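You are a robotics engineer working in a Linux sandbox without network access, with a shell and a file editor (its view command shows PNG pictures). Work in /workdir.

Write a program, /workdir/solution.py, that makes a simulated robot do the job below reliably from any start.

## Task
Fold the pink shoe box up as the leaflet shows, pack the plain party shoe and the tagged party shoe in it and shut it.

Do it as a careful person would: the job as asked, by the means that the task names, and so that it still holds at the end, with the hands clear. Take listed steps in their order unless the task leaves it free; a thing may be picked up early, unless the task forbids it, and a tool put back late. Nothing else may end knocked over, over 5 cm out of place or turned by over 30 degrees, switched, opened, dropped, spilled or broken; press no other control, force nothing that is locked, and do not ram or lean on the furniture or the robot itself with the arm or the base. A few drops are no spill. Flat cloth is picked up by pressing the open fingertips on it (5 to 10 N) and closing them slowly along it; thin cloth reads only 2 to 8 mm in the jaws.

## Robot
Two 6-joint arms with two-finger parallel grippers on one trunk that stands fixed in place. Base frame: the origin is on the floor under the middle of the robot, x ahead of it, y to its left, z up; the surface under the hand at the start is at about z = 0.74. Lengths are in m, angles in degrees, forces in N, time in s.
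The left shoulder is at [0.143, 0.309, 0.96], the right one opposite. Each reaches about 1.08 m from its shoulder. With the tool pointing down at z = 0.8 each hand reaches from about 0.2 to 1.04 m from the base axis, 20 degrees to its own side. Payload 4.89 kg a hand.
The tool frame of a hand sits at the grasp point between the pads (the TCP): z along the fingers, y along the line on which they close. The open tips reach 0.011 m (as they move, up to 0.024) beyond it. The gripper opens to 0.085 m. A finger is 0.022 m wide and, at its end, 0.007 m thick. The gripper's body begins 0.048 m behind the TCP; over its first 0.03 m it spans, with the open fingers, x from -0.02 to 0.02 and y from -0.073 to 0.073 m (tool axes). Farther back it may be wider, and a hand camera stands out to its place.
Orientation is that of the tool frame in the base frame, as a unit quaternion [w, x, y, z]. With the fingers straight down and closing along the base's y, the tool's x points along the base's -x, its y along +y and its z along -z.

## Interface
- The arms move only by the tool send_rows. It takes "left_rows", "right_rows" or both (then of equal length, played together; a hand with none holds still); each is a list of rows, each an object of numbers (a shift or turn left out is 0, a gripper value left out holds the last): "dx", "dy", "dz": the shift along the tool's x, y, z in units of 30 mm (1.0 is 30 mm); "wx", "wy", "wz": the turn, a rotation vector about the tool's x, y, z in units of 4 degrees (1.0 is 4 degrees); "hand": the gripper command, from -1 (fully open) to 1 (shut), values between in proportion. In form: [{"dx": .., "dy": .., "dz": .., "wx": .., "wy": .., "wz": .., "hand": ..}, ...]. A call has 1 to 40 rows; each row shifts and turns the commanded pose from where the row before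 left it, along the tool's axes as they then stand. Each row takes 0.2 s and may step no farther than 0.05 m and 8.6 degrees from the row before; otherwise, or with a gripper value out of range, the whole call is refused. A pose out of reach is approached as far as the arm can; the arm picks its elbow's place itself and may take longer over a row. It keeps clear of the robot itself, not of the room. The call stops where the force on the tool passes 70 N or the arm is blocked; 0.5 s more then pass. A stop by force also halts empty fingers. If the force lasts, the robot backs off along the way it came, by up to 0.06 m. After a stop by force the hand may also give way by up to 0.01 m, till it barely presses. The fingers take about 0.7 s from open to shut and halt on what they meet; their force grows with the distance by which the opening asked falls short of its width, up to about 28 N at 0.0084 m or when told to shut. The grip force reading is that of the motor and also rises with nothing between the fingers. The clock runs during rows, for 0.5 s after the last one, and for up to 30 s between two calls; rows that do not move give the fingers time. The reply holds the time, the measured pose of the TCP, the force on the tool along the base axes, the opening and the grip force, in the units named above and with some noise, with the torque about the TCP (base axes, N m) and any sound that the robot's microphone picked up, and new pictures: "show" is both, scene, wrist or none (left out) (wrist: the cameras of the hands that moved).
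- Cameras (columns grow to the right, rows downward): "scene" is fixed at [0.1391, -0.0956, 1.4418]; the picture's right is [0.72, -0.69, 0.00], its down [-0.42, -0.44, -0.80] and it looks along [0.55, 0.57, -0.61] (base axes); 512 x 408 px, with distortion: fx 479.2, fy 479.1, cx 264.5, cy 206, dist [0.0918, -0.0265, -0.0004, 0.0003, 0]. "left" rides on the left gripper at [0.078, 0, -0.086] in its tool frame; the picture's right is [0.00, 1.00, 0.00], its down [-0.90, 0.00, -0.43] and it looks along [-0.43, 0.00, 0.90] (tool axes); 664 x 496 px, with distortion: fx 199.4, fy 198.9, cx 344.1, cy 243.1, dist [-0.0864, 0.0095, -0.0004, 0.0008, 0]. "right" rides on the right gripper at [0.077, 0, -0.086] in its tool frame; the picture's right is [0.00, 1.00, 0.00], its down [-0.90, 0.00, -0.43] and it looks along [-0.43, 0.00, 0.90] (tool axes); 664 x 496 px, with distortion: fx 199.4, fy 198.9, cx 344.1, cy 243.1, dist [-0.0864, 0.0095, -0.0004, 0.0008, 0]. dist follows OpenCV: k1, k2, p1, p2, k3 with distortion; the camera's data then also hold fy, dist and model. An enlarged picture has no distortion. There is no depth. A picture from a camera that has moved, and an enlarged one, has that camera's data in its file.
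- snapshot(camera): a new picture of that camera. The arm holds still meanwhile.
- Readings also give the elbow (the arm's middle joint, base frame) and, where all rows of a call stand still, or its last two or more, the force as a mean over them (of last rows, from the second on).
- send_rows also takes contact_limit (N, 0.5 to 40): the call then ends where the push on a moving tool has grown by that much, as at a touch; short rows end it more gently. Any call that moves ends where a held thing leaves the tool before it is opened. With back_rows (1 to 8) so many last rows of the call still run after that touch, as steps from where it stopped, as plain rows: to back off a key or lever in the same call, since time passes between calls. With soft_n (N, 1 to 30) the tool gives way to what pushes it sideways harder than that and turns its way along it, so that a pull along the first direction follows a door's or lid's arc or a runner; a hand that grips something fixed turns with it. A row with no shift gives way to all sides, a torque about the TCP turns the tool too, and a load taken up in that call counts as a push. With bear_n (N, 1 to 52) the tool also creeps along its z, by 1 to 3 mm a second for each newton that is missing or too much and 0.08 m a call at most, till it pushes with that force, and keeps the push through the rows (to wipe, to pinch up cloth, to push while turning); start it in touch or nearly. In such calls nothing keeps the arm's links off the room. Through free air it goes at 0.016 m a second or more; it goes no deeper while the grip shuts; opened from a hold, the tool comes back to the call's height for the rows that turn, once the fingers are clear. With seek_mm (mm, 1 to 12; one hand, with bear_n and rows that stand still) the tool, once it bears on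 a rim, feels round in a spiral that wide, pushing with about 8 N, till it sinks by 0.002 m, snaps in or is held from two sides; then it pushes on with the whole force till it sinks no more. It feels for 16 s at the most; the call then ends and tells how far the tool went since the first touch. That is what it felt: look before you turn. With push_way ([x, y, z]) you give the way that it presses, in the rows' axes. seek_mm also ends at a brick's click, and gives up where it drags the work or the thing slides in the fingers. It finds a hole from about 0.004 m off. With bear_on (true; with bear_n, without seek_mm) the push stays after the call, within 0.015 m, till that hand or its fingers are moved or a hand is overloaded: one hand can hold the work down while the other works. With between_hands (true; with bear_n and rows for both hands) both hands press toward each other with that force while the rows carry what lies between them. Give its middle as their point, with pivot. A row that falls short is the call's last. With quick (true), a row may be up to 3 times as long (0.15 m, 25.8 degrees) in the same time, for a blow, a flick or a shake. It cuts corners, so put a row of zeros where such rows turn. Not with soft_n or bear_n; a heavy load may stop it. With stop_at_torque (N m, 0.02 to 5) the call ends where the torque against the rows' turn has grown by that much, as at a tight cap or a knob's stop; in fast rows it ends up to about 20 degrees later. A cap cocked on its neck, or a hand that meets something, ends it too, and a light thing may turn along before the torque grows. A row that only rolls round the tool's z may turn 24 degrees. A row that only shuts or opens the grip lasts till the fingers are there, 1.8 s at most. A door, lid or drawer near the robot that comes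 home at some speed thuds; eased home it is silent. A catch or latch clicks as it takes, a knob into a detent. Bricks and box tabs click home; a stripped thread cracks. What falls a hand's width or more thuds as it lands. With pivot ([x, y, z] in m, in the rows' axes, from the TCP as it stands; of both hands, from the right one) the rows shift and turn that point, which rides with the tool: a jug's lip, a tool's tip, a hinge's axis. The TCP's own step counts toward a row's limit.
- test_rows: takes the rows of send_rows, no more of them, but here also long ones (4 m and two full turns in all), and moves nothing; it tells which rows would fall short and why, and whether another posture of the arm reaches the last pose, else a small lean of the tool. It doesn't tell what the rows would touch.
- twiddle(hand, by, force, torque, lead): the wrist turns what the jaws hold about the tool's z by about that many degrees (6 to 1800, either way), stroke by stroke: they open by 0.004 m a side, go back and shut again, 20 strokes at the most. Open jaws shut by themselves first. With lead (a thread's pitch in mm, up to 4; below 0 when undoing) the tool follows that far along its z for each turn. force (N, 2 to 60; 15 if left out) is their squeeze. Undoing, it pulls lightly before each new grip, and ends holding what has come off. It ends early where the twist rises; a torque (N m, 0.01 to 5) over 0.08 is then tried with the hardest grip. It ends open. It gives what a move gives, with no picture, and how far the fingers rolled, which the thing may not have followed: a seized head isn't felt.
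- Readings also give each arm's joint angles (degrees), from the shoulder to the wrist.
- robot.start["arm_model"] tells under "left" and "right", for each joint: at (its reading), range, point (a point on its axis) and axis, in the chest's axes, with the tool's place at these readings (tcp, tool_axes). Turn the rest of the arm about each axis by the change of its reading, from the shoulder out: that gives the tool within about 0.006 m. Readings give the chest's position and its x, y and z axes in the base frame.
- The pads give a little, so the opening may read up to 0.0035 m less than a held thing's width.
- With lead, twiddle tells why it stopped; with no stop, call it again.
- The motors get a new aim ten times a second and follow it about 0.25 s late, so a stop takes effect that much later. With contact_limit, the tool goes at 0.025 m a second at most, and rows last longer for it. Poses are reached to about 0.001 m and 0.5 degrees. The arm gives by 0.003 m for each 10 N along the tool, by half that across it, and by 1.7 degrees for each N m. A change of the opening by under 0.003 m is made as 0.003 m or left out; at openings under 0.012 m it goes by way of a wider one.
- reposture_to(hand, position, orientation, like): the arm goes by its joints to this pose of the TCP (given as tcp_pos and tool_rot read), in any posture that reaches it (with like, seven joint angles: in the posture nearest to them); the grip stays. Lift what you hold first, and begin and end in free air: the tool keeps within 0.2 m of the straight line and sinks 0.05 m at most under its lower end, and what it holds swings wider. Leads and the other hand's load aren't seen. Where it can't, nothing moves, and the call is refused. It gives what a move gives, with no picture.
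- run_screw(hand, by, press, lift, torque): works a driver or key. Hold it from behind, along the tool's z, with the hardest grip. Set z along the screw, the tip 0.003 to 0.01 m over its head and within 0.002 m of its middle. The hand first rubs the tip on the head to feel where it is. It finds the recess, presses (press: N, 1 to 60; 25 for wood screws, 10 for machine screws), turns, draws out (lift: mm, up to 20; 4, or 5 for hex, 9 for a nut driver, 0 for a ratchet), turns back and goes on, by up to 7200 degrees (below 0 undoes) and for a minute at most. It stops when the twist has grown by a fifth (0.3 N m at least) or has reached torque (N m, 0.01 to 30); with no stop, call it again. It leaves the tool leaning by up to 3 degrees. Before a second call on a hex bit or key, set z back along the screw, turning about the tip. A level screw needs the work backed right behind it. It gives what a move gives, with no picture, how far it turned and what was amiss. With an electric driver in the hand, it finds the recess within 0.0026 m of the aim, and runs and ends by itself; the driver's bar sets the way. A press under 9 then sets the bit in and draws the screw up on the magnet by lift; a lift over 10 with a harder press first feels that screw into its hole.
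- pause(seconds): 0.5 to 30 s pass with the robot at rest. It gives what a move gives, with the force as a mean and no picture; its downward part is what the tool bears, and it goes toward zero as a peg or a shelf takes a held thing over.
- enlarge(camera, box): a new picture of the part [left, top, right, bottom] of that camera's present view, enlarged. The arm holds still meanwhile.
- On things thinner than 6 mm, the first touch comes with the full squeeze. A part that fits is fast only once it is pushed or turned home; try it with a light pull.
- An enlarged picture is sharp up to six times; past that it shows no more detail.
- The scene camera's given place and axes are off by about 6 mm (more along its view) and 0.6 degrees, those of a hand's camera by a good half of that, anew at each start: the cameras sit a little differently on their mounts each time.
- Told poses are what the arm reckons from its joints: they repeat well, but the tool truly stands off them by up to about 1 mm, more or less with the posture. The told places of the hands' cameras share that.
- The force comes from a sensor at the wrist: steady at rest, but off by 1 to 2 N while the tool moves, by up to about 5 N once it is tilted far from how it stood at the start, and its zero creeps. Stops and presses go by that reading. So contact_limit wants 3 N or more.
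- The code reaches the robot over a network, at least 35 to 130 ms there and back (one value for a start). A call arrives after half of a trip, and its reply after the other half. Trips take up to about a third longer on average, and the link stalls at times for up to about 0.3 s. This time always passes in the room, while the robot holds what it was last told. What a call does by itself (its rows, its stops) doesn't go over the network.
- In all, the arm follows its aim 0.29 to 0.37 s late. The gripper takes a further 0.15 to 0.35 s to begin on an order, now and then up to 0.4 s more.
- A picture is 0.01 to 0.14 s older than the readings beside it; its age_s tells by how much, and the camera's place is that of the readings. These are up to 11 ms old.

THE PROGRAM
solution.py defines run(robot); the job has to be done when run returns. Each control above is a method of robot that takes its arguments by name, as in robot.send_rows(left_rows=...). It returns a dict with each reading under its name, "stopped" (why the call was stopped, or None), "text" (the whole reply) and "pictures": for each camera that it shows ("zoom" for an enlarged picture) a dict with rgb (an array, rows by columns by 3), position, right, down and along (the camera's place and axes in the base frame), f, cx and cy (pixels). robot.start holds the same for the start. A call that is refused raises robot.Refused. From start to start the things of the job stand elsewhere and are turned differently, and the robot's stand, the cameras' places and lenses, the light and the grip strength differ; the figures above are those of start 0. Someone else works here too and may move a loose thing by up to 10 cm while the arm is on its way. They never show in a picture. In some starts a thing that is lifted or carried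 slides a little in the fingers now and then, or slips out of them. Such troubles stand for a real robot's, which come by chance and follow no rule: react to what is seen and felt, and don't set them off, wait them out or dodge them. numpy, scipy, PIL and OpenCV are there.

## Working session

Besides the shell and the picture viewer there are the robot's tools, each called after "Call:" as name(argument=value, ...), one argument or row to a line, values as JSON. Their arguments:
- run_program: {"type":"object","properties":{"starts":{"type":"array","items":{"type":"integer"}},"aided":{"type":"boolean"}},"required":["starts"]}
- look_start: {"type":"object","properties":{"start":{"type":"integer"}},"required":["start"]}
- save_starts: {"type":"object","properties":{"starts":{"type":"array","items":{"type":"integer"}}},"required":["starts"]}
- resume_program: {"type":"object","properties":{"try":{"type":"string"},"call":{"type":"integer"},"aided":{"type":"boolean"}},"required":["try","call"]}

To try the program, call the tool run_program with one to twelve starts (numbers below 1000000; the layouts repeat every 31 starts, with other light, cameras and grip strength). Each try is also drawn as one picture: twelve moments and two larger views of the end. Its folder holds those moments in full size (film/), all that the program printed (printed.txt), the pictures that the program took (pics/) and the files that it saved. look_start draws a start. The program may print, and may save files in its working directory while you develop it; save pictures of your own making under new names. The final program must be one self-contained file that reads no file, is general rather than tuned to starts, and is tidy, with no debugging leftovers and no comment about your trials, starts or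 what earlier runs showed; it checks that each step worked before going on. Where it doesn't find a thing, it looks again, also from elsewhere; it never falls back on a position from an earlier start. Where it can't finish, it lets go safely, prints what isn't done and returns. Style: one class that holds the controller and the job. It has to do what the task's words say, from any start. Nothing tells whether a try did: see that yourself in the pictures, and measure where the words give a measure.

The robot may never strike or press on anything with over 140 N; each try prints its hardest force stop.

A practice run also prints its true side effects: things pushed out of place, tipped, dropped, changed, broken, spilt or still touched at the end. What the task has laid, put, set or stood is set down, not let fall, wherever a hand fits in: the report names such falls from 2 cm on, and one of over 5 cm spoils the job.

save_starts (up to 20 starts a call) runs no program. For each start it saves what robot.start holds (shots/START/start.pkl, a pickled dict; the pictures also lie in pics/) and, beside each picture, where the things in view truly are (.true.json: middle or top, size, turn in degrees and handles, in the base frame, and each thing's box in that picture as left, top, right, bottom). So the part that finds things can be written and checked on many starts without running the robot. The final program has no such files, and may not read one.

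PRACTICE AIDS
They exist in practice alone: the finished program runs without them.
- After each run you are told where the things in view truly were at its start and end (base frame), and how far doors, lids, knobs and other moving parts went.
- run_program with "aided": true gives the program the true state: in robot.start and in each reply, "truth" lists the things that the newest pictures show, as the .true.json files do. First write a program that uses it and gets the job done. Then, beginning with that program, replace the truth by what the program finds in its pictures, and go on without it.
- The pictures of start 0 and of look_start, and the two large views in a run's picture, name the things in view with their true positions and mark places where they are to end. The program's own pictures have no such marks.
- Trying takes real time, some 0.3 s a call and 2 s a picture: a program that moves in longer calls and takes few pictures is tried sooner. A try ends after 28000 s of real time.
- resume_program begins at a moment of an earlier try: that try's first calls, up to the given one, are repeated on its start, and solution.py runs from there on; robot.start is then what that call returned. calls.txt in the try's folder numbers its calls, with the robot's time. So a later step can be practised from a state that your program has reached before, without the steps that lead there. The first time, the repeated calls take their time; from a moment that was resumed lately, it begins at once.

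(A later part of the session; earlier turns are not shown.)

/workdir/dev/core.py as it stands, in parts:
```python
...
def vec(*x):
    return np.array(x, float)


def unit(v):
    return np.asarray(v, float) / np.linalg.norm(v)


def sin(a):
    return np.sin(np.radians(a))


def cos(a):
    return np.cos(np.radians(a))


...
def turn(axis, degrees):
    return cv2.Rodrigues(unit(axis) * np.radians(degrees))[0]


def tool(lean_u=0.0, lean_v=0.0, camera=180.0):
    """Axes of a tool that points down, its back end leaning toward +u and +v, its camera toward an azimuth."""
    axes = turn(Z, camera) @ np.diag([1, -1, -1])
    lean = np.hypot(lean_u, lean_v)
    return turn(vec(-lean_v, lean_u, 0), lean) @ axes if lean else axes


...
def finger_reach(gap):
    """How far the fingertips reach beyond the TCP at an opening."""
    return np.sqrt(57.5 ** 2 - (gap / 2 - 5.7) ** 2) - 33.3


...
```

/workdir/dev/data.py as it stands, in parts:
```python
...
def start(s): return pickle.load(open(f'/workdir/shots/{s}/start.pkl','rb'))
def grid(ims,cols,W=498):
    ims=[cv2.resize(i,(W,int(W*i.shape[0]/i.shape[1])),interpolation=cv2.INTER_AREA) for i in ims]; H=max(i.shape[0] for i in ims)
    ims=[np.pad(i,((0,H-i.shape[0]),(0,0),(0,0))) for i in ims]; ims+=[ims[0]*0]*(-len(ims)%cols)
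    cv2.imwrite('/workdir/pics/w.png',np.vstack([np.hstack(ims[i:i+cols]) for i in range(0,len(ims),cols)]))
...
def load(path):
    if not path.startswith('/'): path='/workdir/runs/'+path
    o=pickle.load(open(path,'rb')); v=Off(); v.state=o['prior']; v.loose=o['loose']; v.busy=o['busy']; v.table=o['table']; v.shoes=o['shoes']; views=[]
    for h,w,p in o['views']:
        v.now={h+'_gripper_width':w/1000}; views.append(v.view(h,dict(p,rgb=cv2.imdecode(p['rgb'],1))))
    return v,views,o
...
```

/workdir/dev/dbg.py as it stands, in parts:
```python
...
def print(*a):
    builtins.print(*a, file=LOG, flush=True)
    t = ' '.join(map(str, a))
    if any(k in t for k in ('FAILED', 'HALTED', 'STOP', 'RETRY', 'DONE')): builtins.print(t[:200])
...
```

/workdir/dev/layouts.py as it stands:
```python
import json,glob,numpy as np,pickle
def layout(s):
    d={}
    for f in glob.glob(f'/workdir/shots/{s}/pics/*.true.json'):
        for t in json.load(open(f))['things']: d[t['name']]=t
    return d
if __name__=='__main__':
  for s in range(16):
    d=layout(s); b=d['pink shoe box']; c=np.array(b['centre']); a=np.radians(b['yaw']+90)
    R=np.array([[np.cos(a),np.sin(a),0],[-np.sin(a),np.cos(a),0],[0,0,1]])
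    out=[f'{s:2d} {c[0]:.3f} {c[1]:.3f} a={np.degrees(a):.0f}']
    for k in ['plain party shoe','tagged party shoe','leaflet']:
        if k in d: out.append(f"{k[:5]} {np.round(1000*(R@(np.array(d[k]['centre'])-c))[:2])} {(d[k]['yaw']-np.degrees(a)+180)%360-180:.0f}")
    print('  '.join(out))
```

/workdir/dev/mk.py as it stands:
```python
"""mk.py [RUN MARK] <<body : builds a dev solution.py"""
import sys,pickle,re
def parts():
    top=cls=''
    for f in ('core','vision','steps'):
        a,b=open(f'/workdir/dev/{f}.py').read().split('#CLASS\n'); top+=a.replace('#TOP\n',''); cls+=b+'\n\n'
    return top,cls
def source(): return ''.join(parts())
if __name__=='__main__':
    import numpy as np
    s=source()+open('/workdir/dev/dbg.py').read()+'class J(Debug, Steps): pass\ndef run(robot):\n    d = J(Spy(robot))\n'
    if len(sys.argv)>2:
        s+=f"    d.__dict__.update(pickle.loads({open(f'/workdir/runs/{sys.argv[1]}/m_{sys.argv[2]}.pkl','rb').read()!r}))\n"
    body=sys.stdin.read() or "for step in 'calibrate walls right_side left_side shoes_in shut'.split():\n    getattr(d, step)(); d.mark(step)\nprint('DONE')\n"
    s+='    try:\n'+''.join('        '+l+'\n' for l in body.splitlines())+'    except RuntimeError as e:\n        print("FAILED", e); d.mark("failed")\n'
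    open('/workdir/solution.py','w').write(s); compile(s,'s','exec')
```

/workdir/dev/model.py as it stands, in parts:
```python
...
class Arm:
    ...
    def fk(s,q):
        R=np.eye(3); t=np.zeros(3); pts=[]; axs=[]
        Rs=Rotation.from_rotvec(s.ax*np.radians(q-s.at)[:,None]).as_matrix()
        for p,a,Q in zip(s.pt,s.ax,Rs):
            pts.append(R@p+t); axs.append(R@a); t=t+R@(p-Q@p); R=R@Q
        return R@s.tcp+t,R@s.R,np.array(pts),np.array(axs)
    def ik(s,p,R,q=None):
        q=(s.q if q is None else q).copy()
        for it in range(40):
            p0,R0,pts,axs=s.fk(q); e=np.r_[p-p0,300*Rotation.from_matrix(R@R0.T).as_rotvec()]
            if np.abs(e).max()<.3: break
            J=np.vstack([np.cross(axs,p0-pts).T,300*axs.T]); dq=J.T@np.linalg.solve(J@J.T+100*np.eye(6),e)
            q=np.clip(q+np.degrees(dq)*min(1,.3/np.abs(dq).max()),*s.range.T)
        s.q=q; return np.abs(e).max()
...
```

View /workdir/runs/064_start8/film.png

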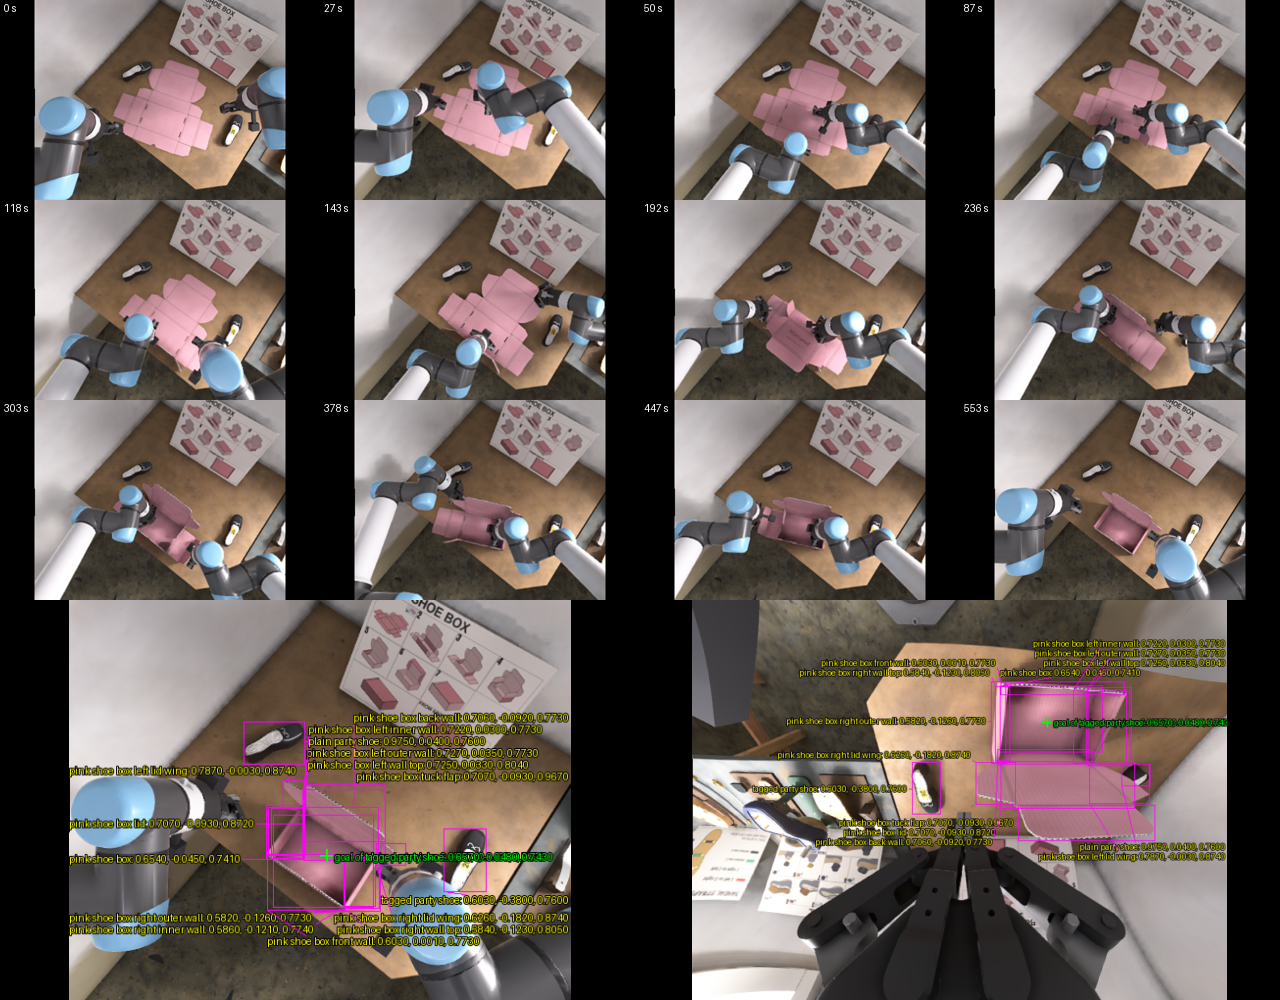

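```bash
cd /workdir/dev; sed -n 232,242p ../runs/064_start15/calls.txt; python3 - <<'EOF'
from data import *
ims=[]
for f in ('064_start15/s_234.pkl','064_start15/s_245.pkl','064_start12/b_020.pkl'):
    v,views,o=load(f); ims+=[w['rgb'][:,:,::-1] for w in views]
grid(ims,3,600)
for d in sorted(glob.glob('/workdir/runs/06[34]*/m_calibrate.pkl')+glob.glob('/workdir/runs/057*/m_calibrate.pkl')):
    m=pickle.load(open(d,'rb')); t=m['table']; sh=m['shoes'][1]
    print(d[14:26],{k:round(float(t[k])) for k in ('angle','front','back','left','right')},round(m['state']['angle']-t['angle']),'plain',(sh[:3]-t['origin'])@t['axes'],round(sh[3]-t['angle']))
EOF
```

```text
232 565.1 s snapshot
233 567.4 s send_rows
234 567.5 s snapshot
235 569.6 s send_rows
236 572.1 s send_rows
237 573.0 s send_rows
238 579.7 s send_rows
239 580.6 s send_rows
240 582.9 s send_rows
241 585.2 s send_rows
242 586.7 s send_rows
057_start1/m {'angle': -45, 'front': -164, 'back': 512, 'left': 472, 'right': -368} 26 plain [217.9 256.3   0. ] 341
057_start2/m {'angle': -46, 'front': -180, 'back': 488, 'left': 460, 'right': -384} 6 plain [220.2 261.    0. ] 335
057_start3/m {'angle': -46, 'front': -160, 'back': 532, 'left': 460, 'right': -384} -26 plain [ 80.3 300.7   0. ] 365
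057_start4/m {'angle': -45, 'front': -168, 'back': 500, 'left': 488, 'right': -356} 14 plain [217.4 291.5   0. ] 361
063_start3/m {'angle': -46, 'front': -160, 'back': 532, 'left': 460, 'right': -384} -26 plain [ 80.3 300.7   0. ] 365
063_start5/m {'angle': -45, 'front': -164, 'back': 528, 'left': 452, 'right': -388} -20 plain [218.4 248.1   0. ] 350
063_start6/m {'angle': -44, 'front': -184, 'back': 484, 'left': 464, 'right': -376} -14 plain [ 73.4 308.3   0. ] 332
063_start7/m {'angle': -46, 'front': -164, 'back': 512, 'left': 456, 'right': -384} -8 plain [199.1 235.    0. ] 345
064_start11/ {'angle': -45, 'front': -136, 'back': 544, 'left': 500, 'right': -348} 19 plain [166.1 344.2   0. ] 318
064_start12/ {'angle': -45, 'front': -136, 'back': 544, 'left': 464, 'right': -356} -21 plain [267.5 234.9   0. ] 384
064_start13/ {'angle': -45, 'front': -172, 'back': 496, 'left': 448, 'right': -348} -14 plain [237.2 205.7   0. ] 359
064_start14/ {'angle': -46, 'front': -164, 'back': 532, 'left': 388, 'right': -460} -8 plain [208.2 214.9   0. ] 353
064_start15/ {'angle': -44, 'front': -144, 'back': 536, 'left': 472, 'right': -372} 14 plain [232.4 278.7   0. ] 356
064_start36/ {'angle': -45, 'front': -164, 'back': 528, 'left': 456, 'right': -388} -20 plain [215.3 250.7   0. ] 350
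064_start8/m {'angle': -44, 'front': -160, 'back': 528, 'left': 432, 'right': -408} 16 plain [130.4 263.8   0. ] 335
```

View /workdir/pics/w.png

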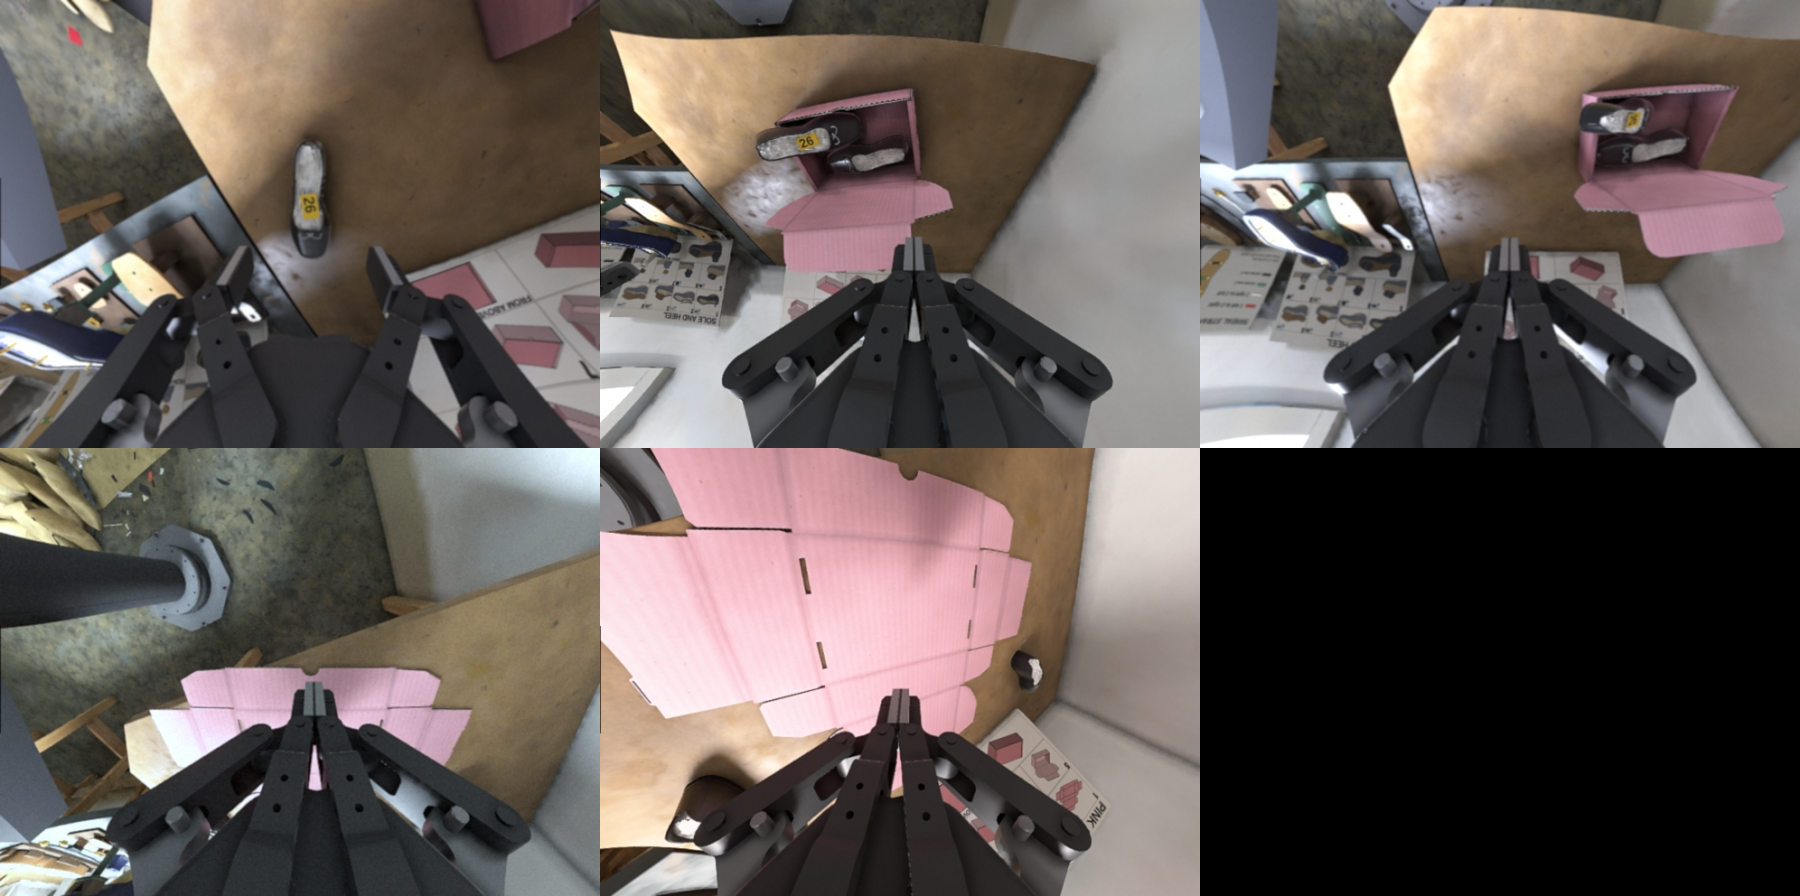

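```bash
cd /workdir/dev; grep -A1 "\[207\] HALT" ../runs/064_start8/log.txt | cut -c1-100;  grep "shoe 1\|shoe 2" ../runs/064_start8/log.txt | sed -n 3,4p; cat > t13.py <<'EOF'
from model import *
import glob
st=pickle.load(open('/workdir/shots/10/start.pkl','rb')); m=st['arm_model']['left']; print(m['point'],m['axis'],m['tcp'])
def w1(p,R,base=vec(60,420,0)):
    W=p-242*R[:,2]; d=(W-base)[:2]; az=np.degrees(np.arctan2(d[1],d[0])+np.arcsin(134/np.linalg.norm(d)))
    n=vec(-sin(az),cos(az),0); a=unit(np.cross(n,R[:,2])); return W+100*a+127*n, W
for d in sorted(glob.glob('/workdir/runs/06[34]*/m_calibrate.pkl')+glob.glob('/workdir/runs/057*/m_calibrate.pkl')):
    mm=pickle.load(open(d,'rb')); t=mm['table']; sh=mm['shoes'][1]; out=''
    for lean in range(0,50,5):
        H=turn(Z,sh[3]); R=H@tool(-lean); p=sh[:3]+H@vec(-8,0,18)-R[:,2]*finger_reach(46)
        if np.linalg.norm((p-257*R[:,2]-vec(60,420,0))[:2])<870: break
    for back,up in ((0,0),(60,50)):
        q=p-back*R[:,2]+up*Z; a=Arm('left'); p0,R0,_,_=a.fk(a.q); e=a.ik(p0*.5+q*.5,turn(Z,sh[3]/2 if sh[3]<180 else (sh[3]-360)/2)@tool(-lean/2)); e=a.ik(q,R); pts=a.fk(a.q)[2]
        out+=f" | e{e:.0f} elbow{a.q[2]:.0f} clear {t['left']-((pts[3]-t['origin'])@t['axes'])[1]:.0f} z{pts[3][2]-740:.0f} d{np.linalg.norm(w1(q,R)[0]-pts[3]):.0f}"
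    print(d[14:26],lean,out)
EOF
python3 t13.py
```

```text
[207] HALTED |l [131 301 130] F[-1 3 -1] w80.9 STOP in row 8 (left hand): the arm was blocked; the c
     -0.044] | right_force: [-0.8, -0.6, -0.4] | right_mean force: [-0.63, -0.61, -0.27] | right_ft_
[206] shoe 1.99 [181.7 279.1 0. ] -27 ERRplain[1.9 1.4 0. ] -4 t0
[214] shoe 1.97 [181.1 279.5 0. ] -26 ERRplain[1.7 1.6 0. ] -3 t0
[[0.06, 0.42, 0.0], [0.0523, 0.2822, 0.0], [0.0523, 0.2822, 0.0], [0.1973, 0.4053, 0.402], [0.5662, 0.3846, 0.2711], [0.559, 0.2578, 0.2711], [0.6589, 0.2521, 0.1711]] [[0.0, 0.0, -1.0], [0.056, 0.9984, 0.0], [0.0, 0.0, 0.0], [0.056, 0.9984, 0.0], [-0.056, -0.9984, 0.0], [0.9984, -0.056, 0.0001], [0.0, 0.0005, 1.0]] [0.6589, 0.252, 0.029]
057_start1/m 45  | e161 elbow9 clear 101 z161 d14 | e0 elbow28 clear 86 z247 d0
057_start2/m 45  | e0 elbow24 clear 63 z160 d0 | e0 elbow39 clear 52 z256 d0
057_start3/m 0  | e0 elbow46 clear 119 z282 d0 | e0 elbow39 clear 119 z392 d0
057_start4/m 20  | e0 elbow40 clear 135 z235 d0 | e0 elbow44 clear 137 z342 d0
063_start3/m 0  | e0 elbow46 clear 119 z282 d0 | e0 elbow39 clear 119 z392 d0
063_start5/m 45  | e0 elbow38 clear 134 z152 d0 | e0 elbow51 clear 134 z246 d0
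063_start6/m 25  | e0 elbow44 clear 85 z245 d0 | e0 elbow44 clear 78 z351 d0
063_start7/m 45  | e0 elbow34 clear 126 z154 d0 | e0 elbow47 clear 121 z249 d0
064_start11/ 20  | e0 elbow44 clear 50 z259 d0 | e0 elbow42 clear 40 z367 d0
064_start12/ 40  | e0 elbow29 clear 229 z156 d0 | e0 elbow47 clear 245 z252 d0
064_start13/ 40  | e0 elbow34 clear 170 z162 d0 | e0 elbow49 clear 172 z258 d0
064_start14/ 35  | e0 elbow38 clear 117 z191 d0 | e0 elbow48 clear 118 z292 d0
064_start15/ 30  | e0 elbow39 clear 137 z206 d0 | e0 elbow47 clear 139 z309 d0
064_start36/ 45  | e0 elbow37 clear 138 z153 d0 | e0 elbow50 clear 138 z247 d0
064_start8/m 45  | e0 elbow39 clear 47 z166 d0 | e0 elbow48 clear 37 z262 d0
```

```bash
cd /workdir/dev; python3 - <<'EOF'
from data import *
for n in (228,230,232,234):
    v,views,o=load(f'064_start15/s_{n}.pkl'); t=o['things']
    print(n,[(k[-9:],((1000*vec(*x['centre'])-v.origin)@v.axes).round(),x.get('yaw')) for k,x in t.items() if k in('pink shoe box','plain party shoe','tagged party shoe')])
EOF
cd ..; for f in runs/06[34]*/log.txt runs/057*/log.txt; do echo $f $(grep -o "d\[[^]]*\]" $f | tr -d 'd[]' | awk '{if ($1*$1+$2*$2>150) printf "(%s %s) ",$1,$2}'); done; grep -h "spread\|down" runs/06[34]*/log.txt | head -30
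```

```text
228 [(' shoe box', array([0., 1., 1.]), -133.0), ('arty shoe', array([34.,  5., 23.]), -124.0), ('arty shoe', array([ 152., -284.,   20.]), -68.0)]
230 [(' shoe box', array([ 30., 117.,   1.]), -144.0), ('arty shoe', array([ 62., 117.,  23.]), -135.0), ('arty shoe', array([ 152., -284.,   20.]), -68.0)]
232 [(' shoe box', array([-7., 74.,  1.]), -123.0), ('arty shoe', array([24., 85., 23.]), -115.0), ('arty shoe', array([ 152., -284.,   20.]), -68.0)]
234 [(' shoe box', array([-7., 74.,  1.]), -123.0), ('arty shoe', array([24., 85., 23.]), -115.0), ('arty shoe', array([ 152., -284.,   20.]), -68.0)]
runs/063_start3/log.txt (24.8 -0.4)
runs/063_start5/log.txt
runs/063_start6/log.txt (23.3 0.5)
runs/063_start7/log.txt (25.2 -0.1)
runs/064_start11/log.txt (20.9 0.4)
runs/064_start12/log.txt
runs/064_start13/log.txt (23.1 0.6)
runs/064_start14/log.txt (24.5 0.5)
runs/064_start15/log.txt (-12.9 71.6) (476.3 -40.8) (30.1 -214.3) (511.8 -59.2) (13.1 -283.4) (366.8 -147.1) (377.6 -232.7)
runs/064_start36/log.txt (23.2 0.)
runs/064_start8/log.txt
runs/064_start9/log.txt
runs/057_start1/log.txt (24.1 0.1)
runs/057_start2/log.txt (25.4 1.1)
runs/057_start3/log.txt (-12.6 -63.8) (21.9 -2.5) (40.1 -2.9) (97.5 -3.2) (116.8 -21.5) (131.8 -21.6) (111. -0.6)
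runs/057_start4/log.txt (24.7 0.5)
[202] down |l [-6 8 22] F[-0 -0 3] w45.3
[212] spread |l [-17 1 18] F[-3 -0 5] w62.7
[227] down |r [-28 -7 28] F[-0 -1 0] w44.7
[216] down |l [-5 9 22] F[-2 -1 3] w42.0
[226] spread |l [-18 -0 19] F[-3 2 6] w63.2
[254] down |r [-29 -9 28] F[ 0 -0 -0] w45.2
[209] down |l [-5 7 19] F[ 1 -1 1] w40.8
[219] spread |l [-19 -0 18] F[-3 0 4] w62.4
[234] down |r [-28 -9 27] F[-0 -0 -1] w40.8
[224] down |l [-6 8 21] F[-1 1 3] w43.2
[234] spread |l [-18 -0 17] F[-2 1 3] w62.4
[249] down |r [-30 -8 28] F[ 0 0 -0] w44.8
[210] down |l [-5 8 22] F[-0 0 3] w39.5
[220] spread |l [-18 0 19] F[-4 -0 5] w62.3
[235] down |r [-28 -9 27] F[ 1 -0 -1] w45.5
[222] down |l [-4 7 21] F[ 1 -2 3] w40.5
[232] spread |l [-18 1 18] F[-2 0 6] w62.0
[247] down |r [-30 -7 29] F[-1 0 0] w44.7
[211] down |l [-4 7 21] F[-1 -1 3] w41.6
[221] spread |l [-17 -1 19] F[-3 0 5] w62.7
[199] down |l [-4 8 21] F[-1 -3 -0] w39.3
[209] spread |l [-17 1 17] F[-1 1 3] w62.4
[224] down |r [-29 -8 29] F[-1 1 -0] w44.6
```

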